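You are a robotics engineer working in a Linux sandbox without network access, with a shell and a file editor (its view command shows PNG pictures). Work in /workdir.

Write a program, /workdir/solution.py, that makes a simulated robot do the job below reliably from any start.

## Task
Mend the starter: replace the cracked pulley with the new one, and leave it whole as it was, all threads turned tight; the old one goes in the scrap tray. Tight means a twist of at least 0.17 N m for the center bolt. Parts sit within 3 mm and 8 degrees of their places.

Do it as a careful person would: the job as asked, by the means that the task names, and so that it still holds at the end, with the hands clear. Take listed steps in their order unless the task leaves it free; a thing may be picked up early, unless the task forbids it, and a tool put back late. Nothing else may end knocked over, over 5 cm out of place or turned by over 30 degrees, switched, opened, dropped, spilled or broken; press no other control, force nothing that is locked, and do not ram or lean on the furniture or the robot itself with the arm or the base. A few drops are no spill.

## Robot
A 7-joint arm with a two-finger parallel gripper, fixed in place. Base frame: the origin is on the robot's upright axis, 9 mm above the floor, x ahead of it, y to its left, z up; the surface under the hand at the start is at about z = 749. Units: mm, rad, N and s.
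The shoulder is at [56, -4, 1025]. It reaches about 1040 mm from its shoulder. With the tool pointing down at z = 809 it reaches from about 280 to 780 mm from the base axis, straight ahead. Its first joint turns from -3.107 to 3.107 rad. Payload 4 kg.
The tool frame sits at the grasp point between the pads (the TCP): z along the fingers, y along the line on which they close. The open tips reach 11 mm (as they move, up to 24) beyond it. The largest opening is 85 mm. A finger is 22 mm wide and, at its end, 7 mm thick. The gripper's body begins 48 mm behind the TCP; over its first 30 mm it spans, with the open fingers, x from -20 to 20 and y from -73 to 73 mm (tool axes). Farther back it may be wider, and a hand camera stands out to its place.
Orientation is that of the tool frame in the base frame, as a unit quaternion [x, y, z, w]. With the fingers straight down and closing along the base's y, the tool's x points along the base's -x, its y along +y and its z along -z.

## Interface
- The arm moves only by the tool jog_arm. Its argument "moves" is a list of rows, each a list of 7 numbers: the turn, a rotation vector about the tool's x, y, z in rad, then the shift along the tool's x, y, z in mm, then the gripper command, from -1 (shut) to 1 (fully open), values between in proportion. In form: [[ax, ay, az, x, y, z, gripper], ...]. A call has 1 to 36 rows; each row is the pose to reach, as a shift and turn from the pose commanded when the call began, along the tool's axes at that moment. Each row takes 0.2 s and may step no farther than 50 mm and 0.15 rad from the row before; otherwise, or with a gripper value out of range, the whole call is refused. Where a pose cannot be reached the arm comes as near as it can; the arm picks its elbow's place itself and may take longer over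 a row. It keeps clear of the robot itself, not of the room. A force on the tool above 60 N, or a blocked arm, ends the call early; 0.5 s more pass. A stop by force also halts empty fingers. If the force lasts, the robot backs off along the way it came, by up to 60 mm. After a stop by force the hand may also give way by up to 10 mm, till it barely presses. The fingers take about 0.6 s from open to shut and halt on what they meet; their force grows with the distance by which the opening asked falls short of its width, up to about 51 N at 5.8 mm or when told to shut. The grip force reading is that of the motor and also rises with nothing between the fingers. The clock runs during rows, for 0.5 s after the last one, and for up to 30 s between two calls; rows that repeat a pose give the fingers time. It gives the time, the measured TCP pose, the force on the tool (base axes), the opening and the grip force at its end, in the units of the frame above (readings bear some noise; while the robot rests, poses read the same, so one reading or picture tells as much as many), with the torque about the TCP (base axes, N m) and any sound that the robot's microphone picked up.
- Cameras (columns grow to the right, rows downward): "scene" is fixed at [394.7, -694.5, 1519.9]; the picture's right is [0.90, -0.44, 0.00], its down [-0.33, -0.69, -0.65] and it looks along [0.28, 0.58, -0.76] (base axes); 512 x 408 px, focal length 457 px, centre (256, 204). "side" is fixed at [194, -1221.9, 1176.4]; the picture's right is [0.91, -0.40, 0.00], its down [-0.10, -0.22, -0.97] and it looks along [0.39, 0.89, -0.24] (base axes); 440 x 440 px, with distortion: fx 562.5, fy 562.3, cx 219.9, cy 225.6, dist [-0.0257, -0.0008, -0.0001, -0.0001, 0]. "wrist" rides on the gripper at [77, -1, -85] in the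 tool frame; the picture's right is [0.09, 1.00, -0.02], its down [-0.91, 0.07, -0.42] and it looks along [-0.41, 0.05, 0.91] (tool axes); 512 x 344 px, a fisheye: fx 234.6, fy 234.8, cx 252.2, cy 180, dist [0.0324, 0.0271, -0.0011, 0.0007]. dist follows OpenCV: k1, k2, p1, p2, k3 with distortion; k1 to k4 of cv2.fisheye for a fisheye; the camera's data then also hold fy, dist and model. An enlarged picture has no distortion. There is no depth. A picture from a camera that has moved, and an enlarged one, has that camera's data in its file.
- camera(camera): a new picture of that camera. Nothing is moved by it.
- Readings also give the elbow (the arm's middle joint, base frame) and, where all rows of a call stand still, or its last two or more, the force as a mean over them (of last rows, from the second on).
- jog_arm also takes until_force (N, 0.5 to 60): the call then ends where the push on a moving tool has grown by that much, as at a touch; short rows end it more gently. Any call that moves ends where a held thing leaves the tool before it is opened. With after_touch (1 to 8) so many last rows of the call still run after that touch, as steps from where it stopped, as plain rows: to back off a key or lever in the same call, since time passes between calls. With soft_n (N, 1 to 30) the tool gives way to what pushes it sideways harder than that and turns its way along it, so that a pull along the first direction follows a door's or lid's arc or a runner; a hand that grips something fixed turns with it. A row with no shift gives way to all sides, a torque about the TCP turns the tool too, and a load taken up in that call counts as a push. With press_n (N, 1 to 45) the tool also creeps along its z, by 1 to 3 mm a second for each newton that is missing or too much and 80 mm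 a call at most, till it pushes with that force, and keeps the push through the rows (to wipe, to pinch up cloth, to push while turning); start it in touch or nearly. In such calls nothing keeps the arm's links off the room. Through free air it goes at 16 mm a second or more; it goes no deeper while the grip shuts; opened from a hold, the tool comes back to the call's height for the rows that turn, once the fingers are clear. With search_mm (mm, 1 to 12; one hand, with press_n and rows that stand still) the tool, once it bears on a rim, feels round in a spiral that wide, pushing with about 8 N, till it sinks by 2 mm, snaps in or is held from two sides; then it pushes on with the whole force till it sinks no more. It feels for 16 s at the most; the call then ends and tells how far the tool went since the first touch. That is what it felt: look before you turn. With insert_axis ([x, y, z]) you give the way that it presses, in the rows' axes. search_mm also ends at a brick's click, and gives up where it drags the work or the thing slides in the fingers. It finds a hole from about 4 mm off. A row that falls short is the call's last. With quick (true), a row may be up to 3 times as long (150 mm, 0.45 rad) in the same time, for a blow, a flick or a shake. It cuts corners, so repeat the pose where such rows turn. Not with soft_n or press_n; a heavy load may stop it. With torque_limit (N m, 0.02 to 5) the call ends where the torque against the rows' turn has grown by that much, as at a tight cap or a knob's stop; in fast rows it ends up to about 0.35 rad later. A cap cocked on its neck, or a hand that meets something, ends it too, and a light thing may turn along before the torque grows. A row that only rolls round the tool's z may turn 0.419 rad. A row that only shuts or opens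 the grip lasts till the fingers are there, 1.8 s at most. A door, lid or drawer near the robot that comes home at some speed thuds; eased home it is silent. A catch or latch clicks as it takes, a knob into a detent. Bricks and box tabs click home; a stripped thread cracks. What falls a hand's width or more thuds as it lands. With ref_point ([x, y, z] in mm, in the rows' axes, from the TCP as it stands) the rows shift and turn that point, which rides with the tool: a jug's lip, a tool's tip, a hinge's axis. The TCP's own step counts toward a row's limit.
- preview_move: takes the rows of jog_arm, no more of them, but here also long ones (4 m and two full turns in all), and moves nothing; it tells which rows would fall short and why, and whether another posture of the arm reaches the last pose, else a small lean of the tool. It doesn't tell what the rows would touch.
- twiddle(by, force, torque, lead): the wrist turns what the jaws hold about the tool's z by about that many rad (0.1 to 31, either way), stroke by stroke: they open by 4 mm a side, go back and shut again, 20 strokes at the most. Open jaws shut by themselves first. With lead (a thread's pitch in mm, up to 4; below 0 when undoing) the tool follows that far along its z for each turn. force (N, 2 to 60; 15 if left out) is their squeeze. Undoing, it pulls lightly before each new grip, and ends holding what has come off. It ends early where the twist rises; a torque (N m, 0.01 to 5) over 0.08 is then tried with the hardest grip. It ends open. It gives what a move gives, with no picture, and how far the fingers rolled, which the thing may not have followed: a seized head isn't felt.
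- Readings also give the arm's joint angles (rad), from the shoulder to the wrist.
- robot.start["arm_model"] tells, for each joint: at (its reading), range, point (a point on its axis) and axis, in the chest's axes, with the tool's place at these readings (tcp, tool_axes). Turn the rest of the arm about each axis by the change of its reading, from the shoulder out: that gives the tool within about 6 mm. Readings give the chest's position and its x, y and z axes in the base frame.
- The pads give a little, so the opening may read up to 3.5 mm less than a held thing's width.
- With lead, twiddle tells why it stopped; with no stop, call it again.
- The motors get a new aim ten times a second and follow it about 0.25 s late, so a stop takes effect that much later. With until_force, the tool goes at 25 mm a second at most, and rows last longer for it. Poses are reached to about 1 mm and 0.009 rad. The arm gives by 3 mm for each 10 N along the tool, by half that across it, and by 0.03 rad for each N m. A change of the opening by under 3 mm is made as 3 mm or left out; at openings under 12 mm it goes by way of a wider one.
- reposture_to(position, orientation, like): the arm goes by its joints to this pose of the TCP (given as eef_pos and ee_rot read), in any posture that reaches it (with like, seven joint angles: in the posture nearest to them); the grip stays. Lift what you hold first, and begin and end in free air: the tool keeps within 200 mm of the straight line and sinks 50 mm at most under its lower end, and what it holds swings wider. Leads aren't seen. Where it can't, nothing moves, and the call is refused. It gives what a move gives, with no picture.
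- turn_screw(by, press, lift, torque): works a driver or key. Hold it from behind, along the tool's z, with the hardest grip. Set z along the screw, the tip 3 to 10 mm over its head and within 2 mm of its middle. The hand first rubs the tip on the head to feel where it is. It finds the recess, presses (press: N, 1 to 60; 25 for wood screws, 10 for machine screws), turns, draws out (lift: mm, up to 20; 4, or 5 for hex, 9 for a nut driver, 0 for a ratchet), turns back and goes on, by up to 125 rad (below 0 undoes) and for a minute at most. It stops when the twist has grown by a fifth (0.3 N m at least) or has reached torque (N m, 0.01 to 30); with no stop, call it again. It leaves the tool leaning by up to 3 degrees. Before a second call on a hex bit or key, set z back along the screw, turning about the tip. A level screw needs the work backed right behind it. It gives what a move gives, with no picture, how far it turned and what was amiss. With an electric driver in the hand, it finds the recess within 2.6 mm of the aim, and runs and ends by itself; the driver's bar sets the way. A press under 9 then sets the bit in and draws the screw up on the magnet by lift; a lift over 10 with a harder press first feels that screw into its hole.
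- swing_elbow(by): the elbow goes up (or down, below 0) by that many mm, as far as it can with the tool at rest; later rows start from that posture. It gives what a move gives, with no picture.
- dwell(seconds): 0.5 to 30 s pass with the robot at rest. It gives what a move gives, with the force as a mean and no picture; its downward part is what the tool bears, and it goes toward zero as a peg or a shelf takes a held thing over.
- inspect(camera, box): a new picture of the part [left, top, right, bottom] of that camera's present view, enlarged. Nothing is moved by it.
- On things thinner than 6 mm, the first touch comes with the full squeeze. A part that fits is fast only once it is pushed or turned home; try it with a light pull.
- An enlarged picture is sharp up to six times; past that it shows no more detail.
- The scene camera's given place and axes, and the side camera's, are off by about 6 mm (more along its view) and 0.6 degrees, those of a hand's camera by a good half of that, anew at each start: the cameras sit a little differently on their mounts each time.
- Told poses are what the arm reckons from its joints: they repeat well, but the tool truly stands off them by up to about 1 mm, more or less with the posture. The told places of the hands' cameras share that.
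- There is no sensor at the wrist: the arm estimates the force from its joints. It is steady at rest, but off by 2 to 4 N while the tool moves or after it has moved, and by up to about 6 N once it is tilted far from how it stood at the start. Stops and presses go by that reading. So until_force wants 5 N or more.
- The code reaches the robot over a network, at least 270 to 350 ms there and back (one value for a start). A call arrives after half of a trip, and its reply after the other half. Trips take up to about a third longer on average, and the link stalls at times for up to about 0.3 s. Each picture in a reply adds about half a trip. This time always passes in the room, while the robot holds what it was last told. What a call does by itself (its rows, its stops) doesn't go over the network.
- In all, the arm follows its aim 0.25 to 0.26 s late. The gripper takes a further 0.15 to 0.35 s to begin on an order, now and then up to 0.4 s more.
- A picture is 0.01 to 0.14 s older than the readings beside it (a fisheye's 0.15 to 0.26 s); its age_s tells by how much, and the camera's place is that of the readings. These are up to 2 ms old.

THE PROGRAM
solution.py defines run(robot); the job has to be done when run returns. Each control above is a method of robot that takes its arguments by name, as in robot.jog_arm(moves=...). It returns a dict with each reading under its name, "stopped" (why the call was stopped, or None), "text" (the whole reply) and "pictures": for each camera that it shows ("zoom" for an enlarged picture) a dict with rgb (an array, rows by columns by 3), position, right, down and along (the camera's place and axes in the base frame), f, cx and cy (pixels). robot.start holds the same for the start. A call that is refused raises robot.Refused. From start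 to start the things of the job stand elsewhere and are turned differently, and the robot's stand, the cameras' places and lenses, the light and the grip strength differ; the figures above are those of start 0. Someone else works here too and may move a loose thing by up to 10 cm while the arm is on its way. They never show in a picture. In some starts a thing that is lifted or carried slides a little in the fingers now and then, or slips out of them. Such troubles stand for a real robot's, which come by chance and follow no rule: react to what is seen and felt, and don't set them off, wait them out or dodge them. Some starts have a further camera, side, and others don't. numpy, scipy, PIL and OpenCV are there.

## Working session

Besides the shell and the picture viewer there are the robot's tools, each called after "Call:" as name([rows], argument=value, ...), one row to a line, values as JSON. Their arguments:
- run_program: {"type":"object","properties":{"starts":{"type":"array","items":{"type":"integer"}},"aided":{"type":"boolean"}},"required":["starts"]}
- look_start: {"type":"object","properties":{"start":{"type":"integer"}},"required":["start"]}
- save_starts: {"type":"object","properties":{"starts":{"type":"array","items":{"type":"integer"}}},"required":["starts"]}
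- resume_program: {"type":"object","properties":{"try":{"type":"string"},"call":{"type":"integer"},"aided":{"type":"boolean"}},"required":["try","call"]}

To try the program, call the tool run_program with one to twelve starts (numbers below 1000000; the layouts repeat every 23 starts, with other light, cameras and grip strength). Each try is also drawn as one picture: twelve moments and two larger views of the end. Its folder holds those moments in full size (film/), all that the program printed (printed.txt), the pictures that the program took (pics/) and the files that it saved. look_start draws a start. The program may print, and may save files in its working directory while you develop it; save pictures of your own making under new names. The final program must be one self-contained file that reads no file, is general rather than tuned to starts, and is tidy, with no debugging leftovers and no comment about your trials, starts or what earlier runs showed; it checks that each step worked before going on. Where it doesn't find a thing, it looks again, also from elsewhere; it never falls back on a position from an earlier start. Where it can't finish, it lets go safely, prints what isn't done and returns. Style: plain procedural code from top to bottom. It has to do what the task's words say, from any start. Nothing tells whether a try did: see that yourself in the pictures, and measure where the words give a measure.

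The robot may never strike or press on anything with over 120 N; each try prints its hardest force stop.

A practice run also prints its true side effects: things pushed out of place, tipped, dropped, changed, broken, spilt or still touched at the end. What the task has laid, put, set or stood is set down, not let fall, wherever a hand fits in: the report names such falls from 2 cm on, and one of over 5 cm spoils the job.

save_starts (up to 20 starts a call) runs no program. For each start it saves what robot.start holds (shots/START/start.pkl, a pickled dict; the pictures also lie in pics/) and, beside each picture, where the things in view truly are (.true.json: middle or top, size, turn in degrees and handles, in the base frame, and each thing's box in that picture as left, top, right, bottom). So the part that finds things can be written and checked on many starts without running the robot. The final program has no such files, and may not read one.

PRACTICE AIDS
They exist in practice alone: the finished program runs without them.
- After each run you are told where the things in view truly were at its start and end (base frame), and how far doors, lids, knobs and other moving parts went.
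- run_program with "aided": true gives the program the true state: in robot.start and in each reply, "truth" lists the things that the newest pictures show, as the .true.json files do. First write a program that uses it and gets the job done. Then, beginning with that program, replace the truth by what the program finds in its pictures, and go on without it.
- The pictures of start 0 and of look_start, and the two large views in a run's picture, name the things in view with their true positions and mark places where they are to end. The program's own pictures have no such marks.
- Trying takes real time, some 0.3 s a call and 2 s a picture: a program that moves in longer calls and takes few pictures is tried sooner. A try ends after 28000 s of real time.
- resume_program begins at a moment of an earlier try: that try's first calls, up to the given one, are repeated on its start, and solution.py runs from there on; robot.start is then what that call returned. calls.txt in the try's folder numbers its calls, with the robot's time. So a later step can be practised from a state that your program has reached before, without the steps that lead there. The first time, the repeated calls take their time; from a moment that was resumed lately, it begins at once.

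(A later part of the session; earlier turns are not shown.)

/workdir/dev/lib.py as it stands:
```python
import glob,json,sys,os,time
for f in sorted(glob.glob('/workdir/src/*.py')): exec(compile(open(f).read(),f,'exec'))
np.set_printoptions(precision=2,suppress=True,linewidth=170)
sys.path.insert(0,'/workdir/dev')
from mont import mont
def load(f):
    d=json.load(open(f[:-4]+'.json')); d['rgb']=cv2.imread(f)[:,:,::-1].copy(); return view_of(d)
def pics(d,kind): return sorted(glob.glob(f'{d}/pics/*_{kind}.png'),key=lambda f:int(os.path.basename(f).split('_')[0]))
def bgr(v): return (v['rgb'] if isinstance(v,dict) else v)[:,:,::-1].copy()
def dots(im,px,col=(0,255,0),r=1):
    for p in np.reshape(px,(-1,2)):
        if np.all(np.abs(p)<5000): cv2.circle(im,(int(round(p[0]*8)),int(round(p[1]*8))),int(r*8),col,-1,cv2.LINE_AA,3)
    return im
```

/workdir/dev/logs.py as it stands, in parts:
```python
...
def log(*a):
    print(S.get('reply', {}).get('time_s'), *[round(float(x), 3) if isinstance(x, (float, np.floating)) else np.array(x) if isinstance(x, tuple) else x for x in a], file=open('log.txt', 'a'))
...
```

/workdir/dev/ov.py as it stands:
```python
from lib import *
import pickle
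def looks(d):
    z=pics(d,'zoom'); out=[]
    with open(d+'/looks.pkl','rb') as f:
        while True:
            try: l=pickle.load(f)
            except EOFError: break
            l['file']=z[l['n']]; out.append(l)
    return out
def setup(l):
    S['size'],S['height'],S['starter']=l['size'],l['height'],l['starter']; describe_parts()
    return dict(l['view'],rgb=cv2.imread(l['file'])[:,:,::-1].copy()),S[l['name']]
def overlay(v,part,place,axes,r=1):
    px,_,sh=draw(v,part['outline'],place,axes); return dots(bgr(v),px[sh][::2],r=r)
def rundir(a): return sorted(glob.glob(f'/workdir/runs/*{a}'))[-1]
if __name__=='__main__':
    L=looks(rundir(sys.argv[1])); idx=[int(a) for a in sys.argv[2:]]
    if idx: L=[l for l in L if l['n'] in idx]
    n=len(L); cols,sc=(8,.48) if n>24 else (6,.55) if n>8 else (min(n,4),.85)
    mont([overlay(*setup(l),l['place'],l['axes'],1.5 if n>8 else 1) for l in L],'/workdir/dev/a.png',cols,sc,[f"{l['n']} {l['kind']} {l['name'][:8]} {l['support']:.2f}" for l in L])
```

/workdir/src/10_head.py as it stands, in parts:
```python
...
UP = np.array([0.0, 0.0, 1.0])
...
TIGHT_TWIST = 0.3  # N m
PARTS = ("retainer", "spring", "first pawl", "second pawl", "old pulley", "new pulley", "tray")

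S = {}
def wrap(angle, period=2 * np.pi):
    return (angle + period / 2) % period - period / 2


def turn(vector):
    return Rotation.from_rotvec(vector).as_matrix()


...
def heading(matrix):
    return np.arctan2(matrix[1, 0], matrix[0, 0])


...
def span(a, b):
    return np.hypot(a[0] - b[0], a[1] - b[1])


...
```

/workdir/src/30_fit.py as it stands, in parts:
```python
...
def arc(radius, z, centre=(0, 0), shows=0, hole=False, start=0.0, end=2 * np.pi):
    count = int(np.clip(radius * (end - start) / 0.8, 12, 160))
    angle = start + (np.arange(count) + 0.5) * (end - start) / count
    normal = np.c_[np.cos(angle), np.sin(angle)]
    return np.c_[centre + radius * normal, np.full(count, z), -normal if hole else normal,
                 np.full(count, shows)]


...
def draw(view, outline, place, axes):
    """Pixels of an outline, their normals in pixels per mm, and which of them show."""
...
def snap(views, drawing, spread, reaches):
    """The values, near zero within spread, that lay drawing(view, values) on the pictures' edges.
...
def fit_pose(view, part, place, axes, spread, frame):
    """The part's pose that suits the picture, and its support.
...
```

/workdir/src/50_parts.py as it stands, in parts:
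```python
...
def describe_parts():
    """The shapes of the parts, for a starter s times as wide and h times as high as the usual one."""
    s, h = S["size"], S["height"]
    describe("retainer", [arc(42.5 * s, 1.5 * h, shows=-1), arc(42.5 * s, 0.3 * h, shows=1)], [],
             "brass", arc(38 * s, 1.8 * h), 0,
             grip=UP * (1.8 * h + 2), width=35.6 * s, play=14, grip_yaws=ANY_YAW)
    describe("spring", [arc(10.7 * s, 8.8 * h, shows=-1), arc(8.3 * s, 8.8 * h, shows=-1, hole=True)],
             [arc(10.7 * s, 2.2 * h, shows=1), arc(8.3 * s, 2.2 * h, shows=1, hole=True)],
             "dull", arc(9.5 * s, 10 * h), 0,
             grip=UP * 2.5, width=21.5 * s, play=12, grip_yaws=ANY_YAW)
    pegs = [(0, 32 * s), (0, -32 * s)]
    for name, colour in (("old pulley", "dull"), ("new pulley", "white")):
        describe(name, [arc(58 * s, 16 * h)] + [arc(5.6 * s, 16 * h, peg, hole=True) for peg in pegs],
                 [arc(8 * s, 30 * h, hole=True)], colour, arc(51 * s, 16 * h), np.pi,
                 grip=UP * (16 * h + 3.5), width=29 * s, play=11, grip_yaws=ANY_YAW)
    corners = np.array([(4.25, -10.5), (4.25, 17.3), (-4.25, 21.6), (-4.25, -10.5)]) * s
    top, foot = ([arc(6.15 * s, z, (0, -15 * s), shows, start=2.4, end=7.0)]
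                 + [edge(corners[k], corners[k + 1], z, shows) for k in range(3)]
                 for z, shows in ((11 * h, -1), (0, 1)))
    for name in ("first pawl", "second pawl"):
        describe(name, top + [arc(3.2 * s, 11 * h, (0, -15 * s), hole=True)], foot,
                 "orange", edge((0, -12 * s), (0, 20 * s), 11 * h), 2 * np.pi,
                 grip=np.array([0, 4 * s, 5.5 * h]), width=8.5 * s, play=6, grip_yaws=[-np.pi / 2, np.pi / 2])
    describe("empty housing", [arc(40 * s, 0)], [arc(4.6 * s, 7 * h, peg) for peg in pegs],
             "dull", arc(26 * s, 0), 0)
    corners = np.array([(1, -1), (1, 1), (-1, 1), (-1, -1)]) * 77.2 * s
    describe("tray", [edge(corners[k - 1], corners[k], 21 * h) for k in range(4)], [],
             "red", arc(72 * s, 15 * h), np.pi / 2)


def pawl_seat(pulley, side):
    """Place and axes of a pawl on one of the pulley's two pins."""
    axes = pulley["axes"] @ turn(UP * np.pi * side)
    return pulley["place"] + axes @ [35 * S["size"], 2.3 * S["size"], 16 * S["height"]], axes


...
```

View /workdir/dev/a.png

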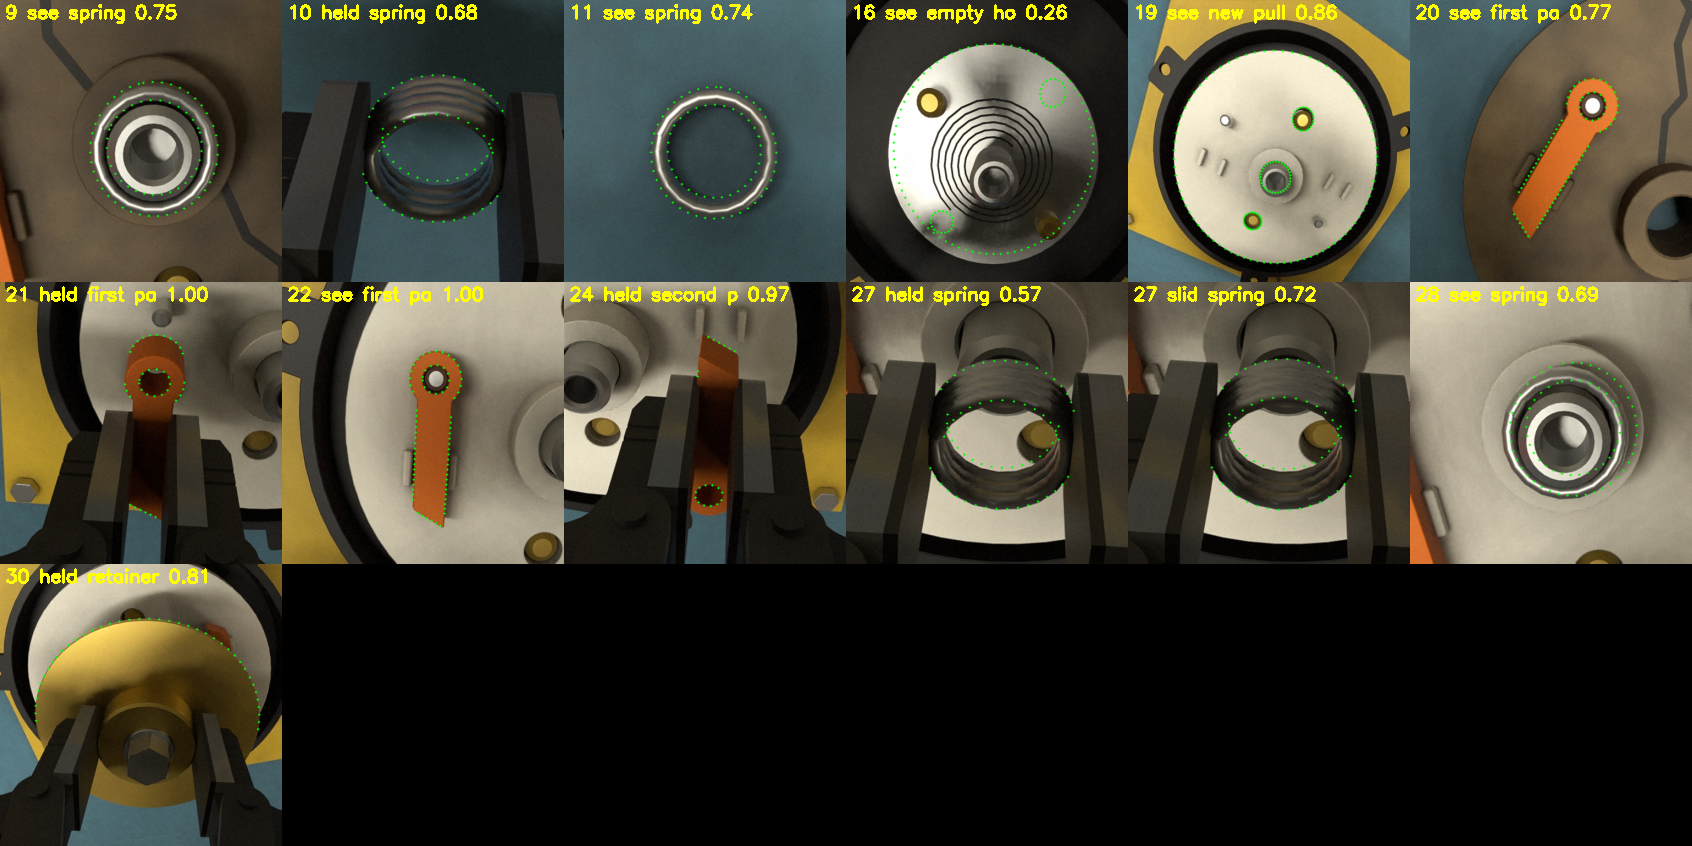

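View /workdir/runs/013_start0/film.png

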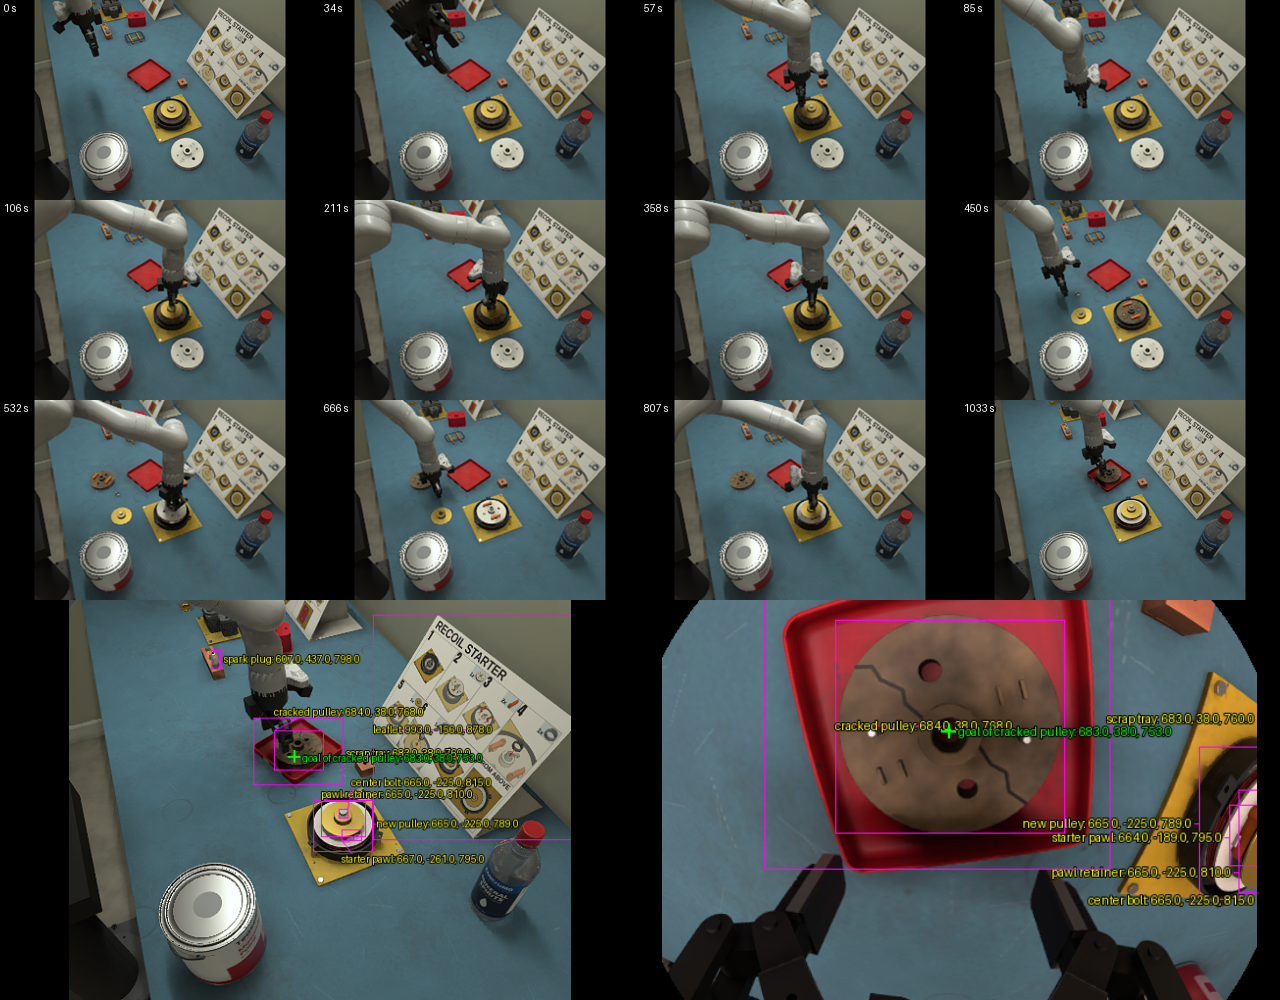

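```bash
cd /workdir && cat > dev/sum.py <<'EOF'
import sys,glob,re,collections
for d in sorted(glob.glob(f'/workdir/runs/{sys.argv[1]}_*'),key=lambda d:int(d.split('start')[1])):
    L=open(d+'/log.txt').read().split('\n'); out=[]; part=''
    for l in L:
        w=l.split()
        if len(w)<2: continue
        nums=[float(x) for x in re.findall(r'-?\d+\.\d*',l)]
        if w[1]=='calibration': out.append(f'cal{w[2]}/{float(w[3]):.0f}')
        elif w[1]=='levels': out.append(f'h{w[4]} s{w[5]}')
        elif w[1]=='took': out.append('|'+w[2][:3]+('' if abs(nums[1]-nums[2])<1.2 else f'(W{nums[1]})'))
        elif w[1]=='lowered' and abs(nums[3])>1.2: out.append(f'L{nums[3]:.0f}')
        elif w[1]=='pressed': out.append(f'p{w[2]}:{nums[3]:.0f}')
        elif w[1]=='bolt': out.append(f'b{nums[1]:.1f}')
        elif w[1]=='note':
            if 'rolled' in l:
                if 'stopped' in l: out.append('off' if 'come off' in l else 'TIGHT' if 'torque asked' in l else l[l.index('stopped'):][:90])
                if 'sound' in l: out.append(l[l.index('sound'):][:50])
            elif 'first touch' not in l or 'sound' in l: out.append('<'+w[0]+l[l.index('[')+1:][:110]+'>')
        elif w[1][0]=='#':
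            sup=float(w[w.index('sup')+1])
            if w[2]=='slid' and (not out or not out[-1].startswith(w[1]+'slid')): out.append(w[1]+'slid')
            elif sup<.6: out.append(f'{w[1]}{w[3][:3]}={sup}')
        elif w[1].isupper(): out.append(' '.join(w[1:])[:80])
    print(d.split('start')[1],open(d+'/printed.txt').read().strip()[-90:],'::',' '.join(out))
EOF
python3 dev/sum.py 013
```

```text
0 done :: cal4/3 h0.994 s1.022 b78.3 b81.6 b83.9 off |ret |spr |old #16emp=0.26 |new |fir L8 p0:5 p2:-1 |sec L8 p0:8 p2:-1 |spr #27spr=0.57 #27slid |ret b85.7 b82.5 b79.8 TIGHT b78.4 |old
```

Call:
run_program(starts=[45,6,8,9,11,13,19,34,35,1,10,20], aided=true)

```text
start 45: the program ran to its end; ended at 393 s after 92 calls; force stops 0; side effects: none; picture: runs/014_start45/film.png
truly, at the start (base frame, mm): new pulley middle [587.0, 110.0, 756.0], turned -10.0 degrees; starter pawl middle [657.0, -206.0, 784.0], turned -88.0 degrees; starter pawl middle [650.0, -143.0, 784.0], turned 92.0 degrees; pawl retainer middle [654.0, -175.0, 798.0], turned -88.0 degrees; center bolt middle [654.0, -175.0, 801.0], turned -88.0 degrees; cracked pulley middle [654.0, -175.0, 778.0], turned -88.0 degrees; scrap tray top [615.0, -427.0, 747.0], turned -68.0 degrees
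truly, at the end (base frame, mm): new pulley middle [587.0, 110.0, 756.0], turned -10.0 degrees; starter pawl middle [657.0, -206.0, 784.0], turned -87.0 degrees; starter pawl middle [650.0, -143.0, 784.0], turned 92.0 degrees; pawl retainer middle [654.0, -175.0, 798.0], turned -155.0 degrees; center bolt middle [654.0, -175.0, 808.0], turned -16.0 degrees; cracked pulley middle [654.0, -175.0, 778.0], turned -88.0 degrees; scrap tray top [615.0, -427.0, 747.0], turned -68.0 degrees; leaflet middle [878.0, -169.0, 868.0], turned -100.0 degrees; scrap tray middle [615.0, -427.0, 753.0], turned -68.0 degrees
Not finished: the arm was held up on its way

start 6: the program ran to its end; ended at 1071 s after 323 calls; force stops 0; side effects: none; picture: runs/014_start6/film.png
truly, at the start (base frame, mm): new pulley middle [627.0, 30.0, 722.0], turned -121.0 degrees; starter pawl middle [635.0, -386.0, 754.0], turned -95.0 degrees; starter pawl middle [636.0, -313.0, 754.0], turned 85.0 degrees; pawl retainer middle [636.0, -349.0, 769.0], turned -95.0 degrees; center bolt middle [636.0, -349.0, 773.0], turned -95.0 degrees; cracked pulley middle [636.0, -349.0, 747.0], turned -95.0 degrees; scrap tray top [561.0, -573.0, 710.0], turned -103.0 degrees; brake fluid bottle middle [357.0, -410.0, 814.0], turned -9.0 degrees
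truly, at the end (base frame, mm): new pulley middle [635.0, -350.0, 747.0], turned -96.0 degrees; starter pawl middle [634.0, -386.0, 754.0], turned -96.0 degrees; starter pawl middle [637.0, -313.0, 754.0], turned 85.0 degrees; pawl retainer middle [635.0, -350.0, 769.0], turned -89.0 degrees; center bolt middle [636.0, -349.0, 773.0], turned -76.0 degrees; cracked pulley middle [561.0, -573.0, 726.0], turned -117.0 degrees; scrap tray top [561.0, -573.0, 710.0], turned -103.0 degrees; scrap tray middle [561.0, -573.0, 718.0], turned -103.0 degrees; brake fluid bottle middle [357.0, -410.0, 814.0], turned -9.0 degrees; leaflet middle [878.0, -309.0, 832.0], turned -97.0 degrees
done

start 8: the program ran to its end; ended at 1138 s after 334 calls; force stops 0; side effects: none; picture: runs/014_start8/film.png
truly, at the start (base frame, mm): new pulley middle [675.0, 22.0, 676.0], turned 31.0 degrees; starter pawl middle [688.0, -300.0, 704.0], turned -88.0 degrees; starter pawl middle [681.0, -236.0, 704.0], turned 92.0 degrees; pawl retainer middle [685.0, -268.0, 718.0], turned -88.0 degrees; center bolt middle [685.0, -268.0, 722.0], turned -88.0 degrees; cracked pulley middle [685.0, -268.0, 699.0], turned -88.0 degrees; scrap tray top [625.0, -461.0, 667.0], turned -76.0 degrees; kitchen roll middle [353.0, -587.0, 770.0], turned -161.0 degrees; scrap tray middle [625.0, -461.0, 673.0], turned -76.0 degrees
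truly, at the end (base frame, mm): new pulley middle [685.0, -267.0, 699.0], turned -89.0 degrees; starter pawl middle [688.0, -299.0, 704.0], turned -89.0 degrees; starter pawl middle [681.0, -235.0, 704.0], turned 92.0 degrees; pawl retainer middle [685.0, -268.0, 718.0], turned -97.0 degrees; center bolt middle [685.0, -268.0, 722.0], turned 71.0 degrees; cracked pulley middle [627.0, -461.0, 680.0], turned -107.0 degrees; scrap tray top [625.0, -461.0, 667.0], turned -76.0 degrees; scrap tray middle [625.0, -461.0, 673.0], turned -76.0 degrees; kitchen roll middle [353.0, -587.0, 770.0], turned -161.0 degrees; leaflet middle [912.0, -373.0, 786.0], turned -87.0 degrees; mineral spirits bottle middle [773.0, -700.0, 777.0], turned -108.0 degrees
done

start 9: the program ran to its end; ended at 1031 s after 321 calls; force stops 0; side effects: none; picture: runs/014_start9/film.png
truly, at the start (base frame, mm): new pulley middle [626.0, 105.0, 822.0], turned -101.0 degrees; starter pawl middle [734.0, -189.0, 855.0], turned -76.0 degrees; starter pawl middle [712.0, -121.0, 855.0], turned 104.0 degrees; pawl retainer middle [723.0, -155.0, 871.0], turned -76.0 degrees; center bolt middle [723.0, -155.0, 875.0], turned -76.0 degrees; cracked pulley middle [723.0, -155.0, 848.0], turned -76.0 degrees; scrap tray top [613.0, -379.0, 811.0], turned -94.0 degrees; spark plug socket middle [501.0, -67.0, 856.0], turned -90.0 degrees
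truly, at the end (base frame, mm): new pulley middle [722.0, -156.0, 848.0], turned -77.0 degrees; starter pawl middle [733.0, -190.0, 855.0], turned -76.0 degrees; starter pawl middle [712.0, -121.0, 855.0], turned 103.0 degrees; pawl retainer middle [723.0, -156.0, 871.0], turned -77.0 degrees; center bolt middle [723.0, -155.0, 876.0], turned 30.0 degrees; cracked pulley middle [614.0, -379.0, 826.0], turned -80.0 degrees; scrap tray top [613.0, -379.0, 811.0], turned -94.0 degrees; scrap tray middle [613.0, -379.0, 818.0], turned -94.0 degrees; spark plug socket middle [501.0, -67.0, 856.0], turned -90.0 degrees; paint can middle [768.0, -663.0, 889.0], turned -84.0 degrees
done

start 11: the program ran to its end; ended at 328 s after 75 calls; force stops 0; side effects: none; picture: runs/014_start11/film.png
truly, at the start (base frame, mm): new pulley middle [656.0, 207.0, 807.0], turned 89.0 degrees; starter pawl middle [672.0, -125.0, 839.0], turned -79.0 degrees; starter pawl middle [652.0, -51.0, 839.0], turned 101.0 degrees; pawl retainer middle [662.0, -88.0, 855.0], turned -79.0 degrees; center bolt middle [662.0, -88.0, 859.0], turned -79.0 degrees; cracked pulley middle [662.0, -88.0, 833.0], turned -79.0 degrees; scrap tray top [704.0, -341.0, 796.0], turned -54.0 degrees; spray can middle [477.0, 125.0, 893.0], turned -150.0 degrees
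truly, at the end (base frame, mm): new pulley middle [656.0, 207.0, 807.0], turned 89.0 degrees; starter pawl middle [672.0, -125.0, 839.0], turned -79.0 degrees; starter pawl middle [652.0, -51.0, 839.0], turned 101.0 degrees; pawl retainer middle [662.0, -88.0, 855.0], turned -79.0 degrees; center bolt middle [662.0, -88.0, 866.0], turned 15.0 degrees; cracked pulley middle [662.0, -88.0, 833.0], turned -79.0 degrees; scrap tray top [704.0, -341.0, 796.0], turned -54.0 degrees; spray can middle [477.0, 125.0, 893.0], turned -150.0 degrees; scrap tray middle [704.0, -341.0, 803.0], turned -54.0 degrees; leaflet middle [917.0, 90.0, 927.0], turned -79.0 degrees; mineral spirits bottle middle [462.0, -330.0, 918.0], turned 102.0 degrees
Not finished: the arm was held up on its way

start 13: the program ran to its end; ended at 1134 s after 335 calls; force stops 0; side effects: none; picture: runs/014_start13/film.png
truly, at the start (base frame, mm): new pulley middle [680.0, -254.0, 794.0], turned 158.0 degrees; starter pawl middle [744.0, -116.0, 826.0], turned -79.0 degrees; starter pawl middle [724.0, -45.0, 826.0], turned 101.0 degrees; pawl retainer middle [734.0, -80.0, 841.0], turned -79.0 degrees; center bolt middle [734.0, -80.0, 845.0], turned -79.0 degrees; cracked pulley middle [734.0, -80.0, 819.0], turned -79.0 degrees; scrap tray top [699.0, 298.0, 783.0], turned -53.0 degrees; mineral spirits bottle middle [500.0, -59.0, 910.0], turned -58.0 degrees; spark plug socket middle [568.0, 66.0, 830.0], turned -133.0 degrees
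truly, at the end (base frame, mm): new pulley middle [734.0, -80.0, 819.0], turned 101.0 degrees; starter pawl middle [744.0, -116.0, 826.0], turned -80.0 degrees; starter pawl middle [725.0, -44.0, 826.0], turned 101.0 degrees; pawl retainer middle [734.0, -81.0, 841.0], turned -77.0 degrees; center bolt middle [734.0, -80.0, 845.0], turned -15.0 degrees; cracked pulley middle [698.0, 299.0, 798.0], turned -20.0 degrees; scrap tray top [699.0, 298.0, 783.0], turned -53.0 degrees; scrap tray middle [699.0, 298.0, 790.0], turned -53.0 degrees; spark plug socket middle [568.0, 66.0, 830.0], turned -133.0 degrees; brake fluid bottle middle [390.0, 388.0, 899.0], turned 144.0 degrees; cover gasket middle [655.0, 561.0, 793.0], turned -79.0 degrees; mineral spirits bottle middle [500.0, -59.0, 910.0], turned -58.0 degrees
done

start 19: the program ran to its end; ended at 1071 s after 332 calls; force stops 0; side effects: none; picture: runs/014_start19/film.png
truly, at the start (base frame, mm): new pulley middle [679.0, -387.0, 764.0], turned -180.0 degrees; starter pawl middle [671.0, -258.0, 795.0], turned -84.0 degrees; starter pawl middle [658.0, -189.0, 795.0], turned 96.0 degrees; pawl retainer middle [665.0, -223.0, 809.0], turned -84.0 degrees; center bolt middle [665.0, -223.0, 814.0], turned -84.0 degrees; cracked pulley middle [665.0, -223.0, 788.0], turned -84.0 degrees; scrap tray top [580.0, 5.0, 753.0], turned -109.0 degrees; paint can middle [399.0, -251.0, 825.0], turned 0.0 degrees
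truly, at the end (base frame, mm): new pulley middle [665.0, -223.0, 788.0], turned -83.0 degrees; starter pawl middle [672.0, -258.0, 795.0], turned -84.0 degrees; starter pawl middle [658.0, -189.0, 795.0], turned 97.0 degrees; pawl retainer middle [665.0, -223.0, 809.0], turned -78.0 degrees; center bolt middle [665.0, -223.0, 814.0], turned 31.0 degrees; cracked pulley middle [580.0, 5.0, 768.0], turned -22.0 degrees; scrap tray top [580.0, 5.0, 753.0], turned -109.0 degrees; scrap tray middle [580.0, 5.0, 760.0], turned -109.0 degrees; paint can middle [399.0, -251.0, 825.0], turned 0.0 degrees; cover gasket middle [637.0, 356.0, 762.0], turned -84.0 degrees; leaflet middle [903.0, -166.0, 876.0], turned -94.0 degrees; spark plug middle [509.0, 412.0, 796.0], turned -84.0 degrees
done

start 34: the program ran to its end; ended at 291 s after 69 calls; force stops 0; side effects: the hand isn't clear of rc bolt; rc bolt was turned back after it was tightened; picture: runs/014_start34/film.png
truly, at the start (base frame, mm): new pulley middle [656.0, 207.0, 807.0], turned 89.0 degrees; starter pawl middle [672.0, -125.0, 839.0], turned -79.0 degrees; pawl retainer middle [662.0, -88.0, 855.0], turned -79.0 degrees; center bolt middle [662.0, -88.0, 859.0], turned -79.0 degrees; cracked pulley middle [662.0, -88.0, 833.0], turned -79.0 degrees; scrap tray top [704.0, -341.0, 796.0], turned -54.0 degrees; paint can middle [429.0, 24.0, 872.0], turned 41.0 degrees; spray can middle [446.0, -152.0, 893.0], turned -150.0 degrees
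truly, at the end (base frame, mm): new pulley middle [656.0, 207.0, 807.0], turned 89.0 degrees; starter pawl middle [672.0, -125.0, 839.0], turned -79.0 degrees; pawl retainer middle [662.0, -88.0, 855.0], turned -79.0 degrees; center bolt middle [662.0, -88.0, 865.0], turned 14.0 degrees; cracked pulley middle [662.0, -88.0, 833.0], turned -79.0 degrees; scrap tray top [704.0, -341.0, 796.0], turned -54.0 degrees; spray can middle [446.0, -152.0, 893.0], turned -150.0 degrees; paint can middle [429.0, 24.0, 872.0], turned 41.0 degrees; scrap tray middle [704.0, -341.0, 803.0], turned -54.0 degrees; leaflet middle [917.0, 90.0, 927.0], turned -79.0 degrees
Not finished: the arm was held up on its way

start 35: the program ran to its end; ended at 186 s after 53 calls; force stops 0; side effects: rc bolt was turned back after it was tightened; picture: runs/014_start35/film.png
truly, at the start (base frame, mm): new pulley middle [493.0, -314.0, 747.0], turned -18.0 degrees; starter pawl middle [357.0, -556.0, 777.0], turned -129.0 degrees; starter pawl middle [396.0, -500.0, 777.0], turned 51.0 degrees; pawl retainer middle [376.0, -528.0, 791.0], turned -129.0 degrees; center bolt middle [376.0, -528.0, 795.0], turned -129.0 degrees; cracked pulley middle [376.0, -528.0, 770.0], turned -129.0 degrees; scrap tray top [230.0, -662.0, 737.0], turned -144.0 degrees; paint can middle [151.0, -377.0, 806.0], turned 125.0 degrees; spray can middle [291.0, -237.0, 825.0], turned 58.0 degrees; scrap tray middle [230.0, -662.0, 743.0], turned -144.0 degrees
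truly, at the end (base frame, mm): new pulley middle [493.0, -314.0, 747.0], turned -18.0 degrees; starter pawl middle [357.0, -556.0, 777.0], turned -129.0 degrees; starter pawl middle [396.0, -500.0, 777.0], turned 51.0 degrees; pawl retainer middle [376.0, -528.0, 791.0], turned -129.0 degrees; center bolt middle [376.0, -528.0, 797.0], turned -57.0 degrees; cracked pulley middle [376.0, -528.0, 770.0], turned -129.0 degrees; scrap tray top [230.0, -662.0, 737.0], turned -144.0 degrees; leaflet middle [504.0, -722.0, 856.0], turned -134.0 degrees; scrap tray middle [230.0, -662.0, 743.0], turned -144.0 degrees; paint can middle [151.0, -377.0, 806.0], turned 125.0 degrees; spray can middle [291.0, -237.0, 825.0], turned 58.0 degrees
Not finished: the arm was held up on its way

start 1: the program ran to its end; ended at 1091 s after 364 calls; force stops 0; side effects: none; picture: runs/014_start1/film.png
truly, at the start (base frame, mm): new pulley middle [566.0, -95.0, 725.0], turned -33.0 degrees; starter pawl middle [778.0, -40.0, 754.0], turned -77.0 degrees; pawl retainer middle [768.0, -9.0, 768.0], turned -77.0 degrees; center bolt middle [768.0, -9.0, 772.0], turned -77.0 degrees; cracked pulley middle [768.0, -9.0, 748.0], turned -77.0 degrees; scrap tray top [649.0, 221.0, 715.0], turned -60.0 degrees; brake fluid bottle middle [420.0, 53.0, 821.0], turned 40.0 degrees; scrap tray middle [649.0, 221.0, 722.0], turned -60.0 degrees
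truly, at the end (base frame, mm): new pulley middle [768.0, -8.0, 748.0], turned -78.0 degrees; starter pawl middle [778.0, -40.0, 754.0], turned -78.0 degrees; starter pawl middle [759.0, 23.0, 754.0], turned 102.0 degrees; pawl retainer middle [768.0, -8.0, 768.0], turned -77.0 degrees; center bolt middle [768.0, -9.0, 772.0], turned -11.0 degrees; cracked pulley middle [650.0, 221.0, 729.0], turned -47.0 degrees; scrap tray top [649.0, 221.0, 715.0], turned -60.0 degrees; scrap tray middle [649.0, 221.0, 722.0], turned -60.0 degrees; brake fluid bottle middle [420.0, 53.0, 821.0], turned 40.0 degrees; paint can middle [358.0, 398.0, 788.0], turned -45.0 degrees; cover gasket middle [682.0, 569.0, 724.0], turned -77.0 degrees; spark plug middle [531.0, 606.0, 758.0], turned -77.0 degrees
done

start 10: the program ran to its end; ended at 196 s after 53 calls; force stops 0; side effects: rc bolt was turned back after it was tightened; picture: runs/014_start10/film.png
truly, at the start (base frame, mm): new pulley middle [467.0, -447.0, 655.0], turned -46.0 degrees; starter pawl middle [572.0, -313.0, 685.0], turned -95.0 degrees; starter pawl middle [573.0, -243.0, 685.0], turned 85.0 degrees; pawl retainer middle [572.0, -278.0, 700.0], turned -95.0 degrees; center bolt middle [572.0, -278.0, 704.0], turned -95.0 degrees; cracked pulley middle [572.0, -278.0, 679.0], turned -95.0 degrees; scrap tray top [581.0, -2.0, 644.0], turned -89.0 degrees; chain lube can middle [371.0, -258.0, 722.0], turned 70.0 degrees
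truly, at the end (base frame, mm): new pulley middle [467.0, -447.0, 655.0], turned -46.0 degrees; starter pawl middle [572.0, -313.0, 685.0], turned -95.0 degrees; starter pawl middle [573.0, -243.0, 685.0], turned 85.0 degrees; pawl retainer middle [572.0, -278.0, 700.0], turned -95.0 degrees; center bolt middle [572.0, -278.0, 707.0], turned 100.0 degrees; cracked pulley middle [572.0, -278.0, 679.0], turned -95.0 degrees; scrap tray top [581.0, -2.0, 644.0], turned -89.0 degrees; chain lube can middle [371.0, -258.0, 722.0], turned 70.0 degrees; leaflet middle [821.0, -379.0, 763.0], turned -100.0 degrees; scrap tray middle [581.0, -2.0, 651.0], turned -89.0 degrees; spray bottle middle [813.0, -64.0, 765.0], turned 18.0 degrees
Not finished: the arm was held up on its way

start 20: the program ran to its end; ended at 791 s after 305 calls; force stops 0; side effects: the hand isn't clear of rc spring; picture: runs/014_start20/film.png
truly, at the start (base frame, mm): new pulley middle [272.0, -670.0, 818.0], turned -154.0 degrees; starter pawl middle [386.0, -567.0, 848.0], turned -148.0 degrees; starter pawl middle [447.0, -521.0, 848.0], turned 32.0 degrees; pawl retainer middle [417.0, -544.0, 863.0], turned -148.0 degrees; center bolt middle [417.0, -544.0, 867.0], turned -148.0 degrees; cracked pulley middle [417.0, -544.0, 842.0], turned -148.0 degrees; scrap tray top [615.0, -353.0, 807.0], turned -168.0 degrees; scrap tray middle [615.0, -353.0, 814.0], turned -168.0 degrees
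truly, at the end (base frame, mm): new pulley middle [417.0, -544.0, 842.0], turned -147.0 degrees; starter pawl middle [387.0, -567.0, 848.0], turned -147.0 degrees; starter pawl middle [448.0, -521.0, 848.0], turned 32.0 degrees; friction spring middle [417.0, -544.0, 862.0], turned -135.0 degrees; pawl retainer middle [292.0, -384.0, 810.0], turned -139.0 degrees; center bolt middle [292.0, -384.0, 816.0], turned -103.0 degrees; cracked pulley middle [157.0, -529.0, 818.0], turned -170.0 degrees; scrap tray top [615.0, -353.0, 807.0], turned -168.0 degrees; scrap tray middle [615.0, -353.0, 814.0], turned -168.0 degrees; leaflet middle [553.0, -875.0, 940.0], turned -149.0 degrees
Not finished: the spring could not be put in its place
```

```bash
cd /workdir; python3 dev/sum.py 014
```

```text
1 done :: cal4/4 h0.914 s0.938 b71.9 b74.7 b77.5 off |ret #7slid |spr |old #16emp=0.22 |new |fir L8 p0:8 p2:-1 |sec |spr #27spr=0.47 #27slid L7 p0:8 p2:-3 |spr L6 p0:-3 |spr L-2 |spr L-2 |ret b78.4 b75.6 b73.2 TIGHT b71.7 |old
6 done :: cal4/4 h1.017 s1.047 b80.1 b83.4 b86.0 off |ret #7slid |spr #10spr=0.58 |old #16emp=0.19 |new |fir #21slid L7 p0:2 p2:-2 |sec |spr L-1 |ret b88.4 b85.4 b82.3 TIGHT b80.2 |old
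8 done :: cal4/2 h0.883 s0.913 b70.2 b73.0 b75.3 b77.7 off |ret |spr |old #16emp=0.23 |new L10 p0:10 p2:-0 |fir #21slid L-1 |sec L-2 |spr |ret b78.4 b75.8 b72.7 b70.4 TIGHT b70.3 |old
9 done :: cal4/2 h1.051 s1.026 b82.6 b85.7 b88.4 off |ret |spr |old #16emp=0.16 |new |fir L-1 |sec |spr |ret #30slid b90.2 b86.7 b84.0 TIGHT b82.7 |old
10 Not finished: the arm was held up on its way :: cal4/5 h0.965 s0.994 b76.1 <193.7'out of reach, approached as far as the arm can: row 8 (row 8: joint 7 at its end (1 is at the shoulder); shor> <194.7'out of reach, approached as far as the arm can: row 1 (row 1: joint 7 at its end (1 is at the shoulder); shor> <195.7'out of reach, approached as far as the arm can: row 1 (row 1: joint 7 at its end (1 is at the shoulder); shor>
11 Not finished: the arm was held up on its way :: cal4/4 h1.029 s1.086 b80.9 b84.3 b87.0 off <327.9'out of reach, approached as far as the arm can: row 8 (row 8: joint 7 at its end (1 is at the shoulder); shor>
13 done :: cal4/6 h1.016 s1.051 b79.6 b82.0 b84.8 b87.5 off |ret |spr #10spr=0.54 #10slid |old #16emp=0.22 |new |fir L9 p0:-1 |sec |spr #27slid |ret b88.5 b85.2 b82.3 TIGHT b79.9 |old
19 done :: cal4/1 h0.977 s1.003 b76.9 b79.9 b82.4 off |ret |spr |old #16emp=0.24 |new |fir L7 p0:-1 |sec L8 p0:8 p2:-1 #26spr=0.58 |spr #27spr=0.55 |ret b84.0 b81.0 b77.9 TIGHT b76.5 |old
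20 Not finished: the spring could not be put in its place :: cal4/2 h0.957 s1.089 b75.6 b77.9 b80.3 off |ret |spr |old #16emp=0.15 |new |fir |sec(W0.0) |sec |spr #28spr=0.51 #28slid L8 p0:8 p2:-3 |spr(W30.5) |spr(W30.8) |spr(W30.8) |spr(W30.8) |spr(W30.8) |spr(W30.8)
34 Not finished: the arm was held up on its way :: cal4/3 h1.034 s1.087 b81.5 b84.4 <288.8'out of reach, approached as far as the arm can: row 8 (row 8: joint 7 at its end (1 is at the shoulder); shor> <289.9'out of reach, approached as far as the arm can: row 1 (row 1: joint 7 at its end (1 is at the shoulder); shor> <291.1'out of reach, approached as far as the arm can: row 1 (row 1: joint 7 at its end (1 is at the shoulder); shor>
35 Not finished: the arm was held up on its way :: cal4/4 h0.937 s0.969 b74.0 <186.0'out of reach, approached as far as the arm can: row 7 (row 7: joint 7 at its end (1 is at the shoulder); shor>
45 Not finished: the arm was held up on its way :: cal4/3 h0.874 s0.91 b69.5 b71.7 <282.6'out of reach, approached as far as the arm can: row 6 (row 6: joint 7 at its end (1 is at the shoulder); shor> <283.9'out of reach, approached as far as the arm can: row 1 (row 1: joint 7 at its end (1 is at the shoulder); shor> b74.2 stopped: the grip shut on nothing'] [628.1, -180.3, 825.3] 0.0 b74.2 off <393.1'out of reach, approached as far as the arm can: row 8 (row 8: joint 7 at its end (1 is at the shoulder); shor>
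```

```bash
cd /workdir && grep -A28 '#23 see' runs/014_start20/log.txt | grep -v -e ' grip ' | cut -c1-170; grep -h -B1 slid runs/014_start{6,8,9,1}/log.txt | grep -v '^--' | cut -c1-150; cd dev; python3 ov.py 014_start20 23 24 28 29
```

```text
594.0 #23 see second pawl [ 124.37 -533.64  820.42] -169.8 0.0 sup 0.7 err [0.37 0.36 1.42] 0.2 tilt 0
594.0 at? second pawl [-261.77   31.75  -21.46] -0.39
602.2 took second pawl 0.0 9.256 [-0.14 -0.17  0.41] [-0.34 -0.47  2.41]
608.6 #24 see second pawl [ 120.67 -536.97  816.84] -169.8 0.0 sup 0.99 err [-0.33  1.03 -2.16] 0.2 tilt 0
608.6 at? second pawl [-265.47   28.41  -25.05] -0.39
618.0 took second pawl 9.2 9.256 [-0.44 -0.24  0.4 ] [-0.44 -0.24  0.3 ]
625.5 #25 held second pawl [ 385.5  -563.88  875.78] -147.2 0.2 sup 0.92 err [-0.5   2.12 -2.22] -0.2 tilt 0
632.0 lowered [ 0.12  0.75 -0.91] [0.2, 0.5, 2.1]
639.8 #26 see second pawl [ 386.87 -565.5   840.89] -147.2 0.0 sup 0.99 err [-0.13  1.5  -2.11] -0.2 tilt 0
639.8 at? second pawl [ 0.73 -0.12 -0.99] 0.005
647.1 #27 see spring [ 411.69 -332.57  802.24] -0.0 0.0 sup 0.86 err [-0.31  0.43 -1.76]  tilt 0
647.1 at? spring [ -4.65 210.25 -53.31] None
658.2 took spring 22.7 23.413 [ 0.71 -0.63  0.07] [-0.39 -0.33  0.17]
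665.4 #28 held spring [ 416.08 -542.73  874.55] -11.8 0.2 sup 0.51 err [-0.92  1.27 -1.45]  tilt 1
665.4 #28 slid spring [ 414.84 -541.12  872.04] -11.8 0.3 sup 0.78 err [-2.16  2.88 -3.96]  tilt 1
670.5 lowered [ 0.26 -0.07  7.9 ] [0.3, 0.1, 2.0]
673.4 pressed 0 [ 0.16 -0.17  7.9 ] [-0.7, 1.6, 8.1]
676.9   note ['the tool went since the first touch: [-1.1, 2.6, -11.0]', 'stopped in row 10: it sank and bears again, or is held from two sides; the commanded pose is now
676.9 pressed 2 [-0.84  2.43 -3.2 ] [-0.8, 0.2, 0.9]
684.8 #29 see spring [ 416.73 -542.2   851.  ] 0.0 0.0 sup 0.61 err [-0.27  1.8  -5.  ]  tilt 0
684.8 at? spring [ 0.39  0.62 -4.54] None
695.2 took spring 30.5 23.413 [ 0.27 -0.3   0.  ] [ 0.27 -0.3   0.  ]
703.1 #30 see spring [ 416.76 -542.09  850.04] 0.0 0.0 sup 0.67 err [-0.24  1.91 -5.96]  tilt 0
703.1 at? spring [ 0.42  0.73 -5.51] None
403.0 #7 held retainer [ 450.53 -224.01  748.79] 14.8 0.0 sup 0.84 err [-0.47 -0.01 -0.21]  tilt 0
403.0 #7 slid retainer [ 450.53 -224.05  748.92] 14.9 0.5 sup 0.97 err [-0.47 -0.05 -0.08]  tilt 0
576.3 #21 held first pawl [ 635.76 -312.7   782.05] 84.0 0.2 sup 0.71 err [-0.24  0.3  -0.95] -0.0 tilt 0
576.3 #21 slid first pawl [ 635.44 -312.38  781.07] 83.2 0.5 sup 0.93 err [-0.56  0.62 -1.93] -0.8 tilt 0
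635.0 #21 held first pawl [ 682.94 -234.48  729.05] 90.7 0.4 sup 0.74 err [ 0.94  0.52 -1.95] -0.3 tilt 0
635.0 #21 slid first pawl [ 682.84 -234.23  728.43] 89.8 0.7 sup 0.99 err [ 0.84  0.77 -2.57] -1.2 tilt 0
703.9 #30 held retainer [ 722.85 -155.59  883.88] 9.5 0.2 sup 0.69 err [-0.15 -0.59 -1.12]  tilt 0
703.9 #30 slid retainer [ 722.97 -155.48  884.46] 9.5 1.7 sup 0.85 err [-0.03 -0.48 -0.54]  tilt 0
371.0 #7 held retainer [ 648.34 -223.78  753.31] -20.8 0.1 sup 0.83 err [ 0.34 -1.78  1.31]  tilt 1
371.0 #7 slid retainer [ 648.31 -223.46  752.69] -20.8 0.5 sup 0.95 err [ 0.31 -1.46  0.69]  tilt 1
632.8 #27 held spring [767.57  -9.21 781.13] -0.5 0.1 sup 0.47 err [ 0.57 -1.21 -0.87]  tilt 0
632.8 #27 slid spring [766.3   -8.1  779.32] -0.5 0.6 sup 0.64 err [-0.7  -0.1  -2.68]  tilt 0
```

View /workdir/dev/a.png

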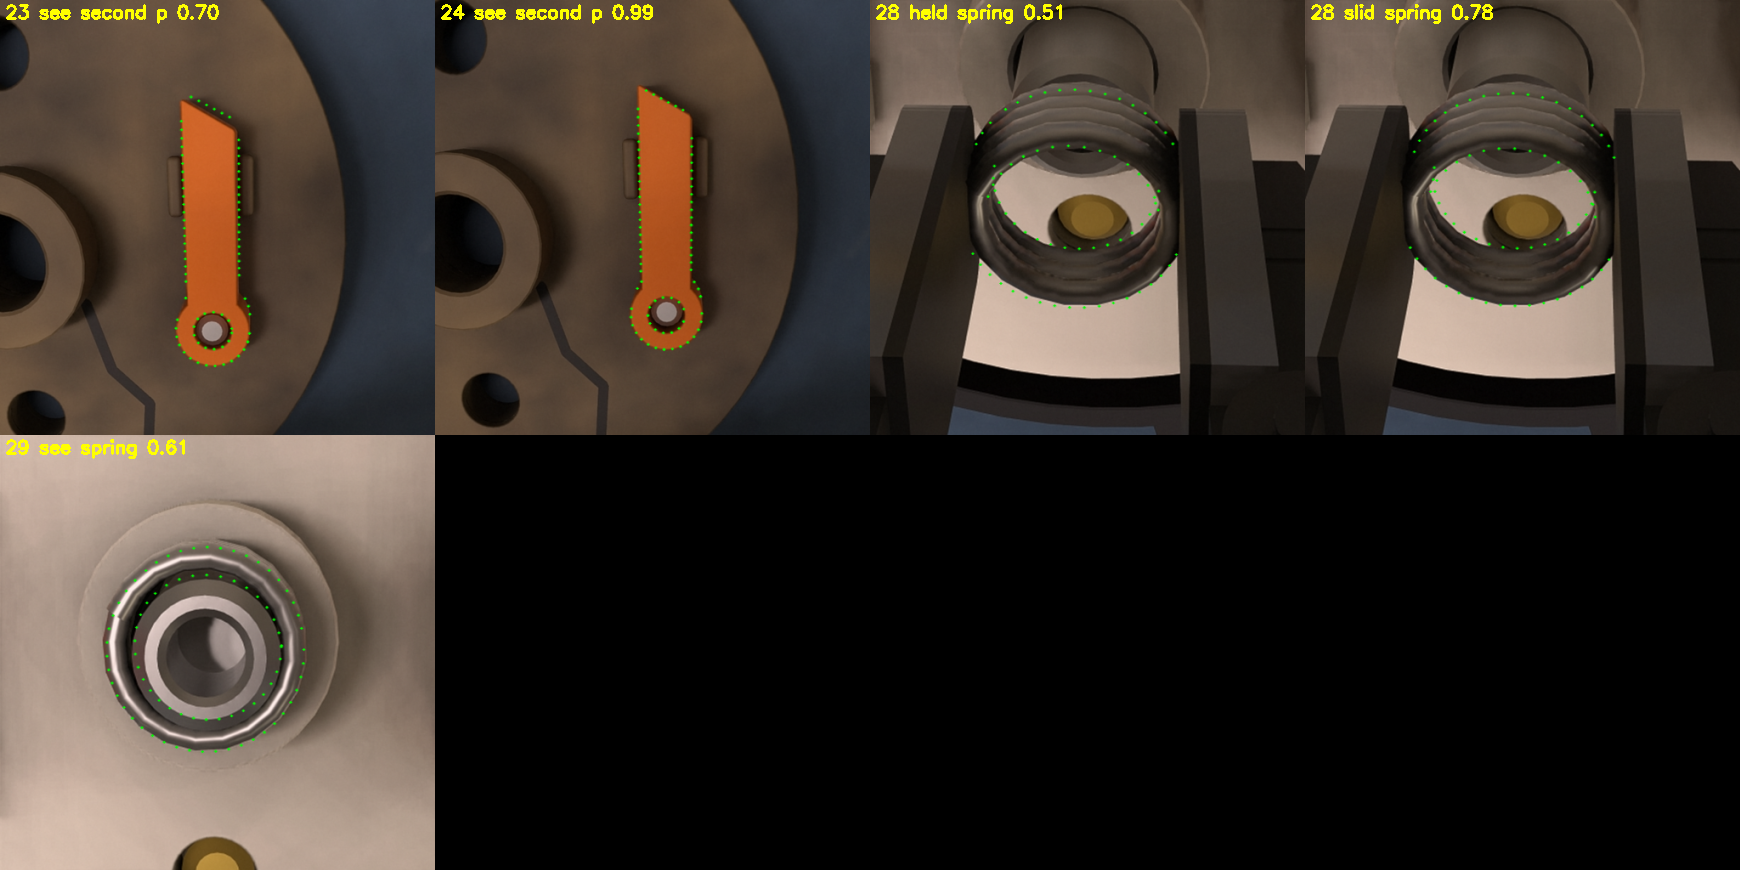

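```bash
cd /workdir/dev && cat > t10.py <<'EOF'
from ov import *
import collections
R=collections.defaultdict(list)
for d in sorted(glob.glob('../runs/01[34]_*')):
    L=looks(d)
    for l in L:
        if l['kind']!='see' or l['n']<6: continue
        v,part=setup(l); s,h=l['size'],l['height']; P,A=l['place'],l['axes']
        def circle(name,c,r,z,**kw):
            x,sup=snap([v],lambda v,x:draw(v,arc(r*s,z*h,np.array(c)*s)*1+np.c_[arc(r*s,0)[:,3:5]*x[2]*s+x[:2]*s,np.zeros((len(arc(r*s,0)),4))],P,AA),[2,2,2],(1,.7,.5,.4))
            if sup>.7: R[name].append([c[0]+x[0],c[1]+x[1],r+x[2]])
        if l['name']=='old pulley':
            for k in (0,1):
                AA=A@turn(UP*np.pi*k)
                circle('hole%d'%k,(0,32),5.6,16)
                if l['n']>30: circle('pin',(35,-12.7),1.8,26)
                elif l['n']==13:
                    pp,pa=pawl_seat(dict(place=P,axes=A),k); p2,a2,sup=fit_pose(v,S['first pawl'],pp,pa,[2,2,.01,1e-4,1e-4,.05],np.eye(3))
                    R['pawl'].append([*((p2-pp)@pa)[:2]/s,wrap(heading(a2)-heading(pa))*100,sup])
            AA=A
            if l['n']>13: circle('bore',(0,0),8,30)
            R['z old %d'%(l['n']==13)].append([(P[2]-l['starter'][2])/h,*(P-l['starter'])[:2]*(l['n']==13)])
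        if l['name']=='empty housing':
            P=l['args'][0]; AA=np.eye(3); circle('disc',(0,0),41.5,0)
        if l['name']=='spring' and l['n']==11:
            P=v['eye']+(P-v['eye'])*(v['eye'][2]-l['starter'][2])/(v['eye'][2]-P[2]); AA=np.eye(3); circle('spring out',(0,0),10.5,9);circle('spring in',(0,0),8.3,3)
        if 'pawl' in l['name'] and l['support']>.9:
            z=l['starter'][2]+(16 if span(P,l['starter'])>60 else 41)*h
            R['pawl z'].append([P[2]-z])
for k,v in R.items(): print(k,len(v),np.median(v,0),np.std(v,0))
EOF
python3 t10.py
```

```text
spring out 7 [ 0.05 -0.36 10.12] [0.22 0.31 0.14]
spring in 7 [-0.06 -0.1   8.3 ] [0.15 0.18 0.15]
hole0 38 [-0.01 32.01  5.59] [0.06 0.07 0.05]
hole1 38 [ 0.01 31.98  5.66] [0.06 0.05 0.05]
z old 0 30 [1.42 0.   0.  ] [10.69  0.    0.  ]
pawl 16 [-0.15  0.07  0.21  0.9 ] [0.15 0.1  0.36 0.11]
z old 1 8 [24.52  0.1   0.04] [0.1  0.15 0.18]
bore 22 [-0.06  0.03  8.09] [0.06 0.1  0.02]
disc 8 [ 0.2   0.04 41.99] [0.22 0.15 0.05]
pawl z 27 [-0.98] [0.44]
pin 27 [ 34.96 -12.63   1.74] [0.09 0.1  0.25]
```

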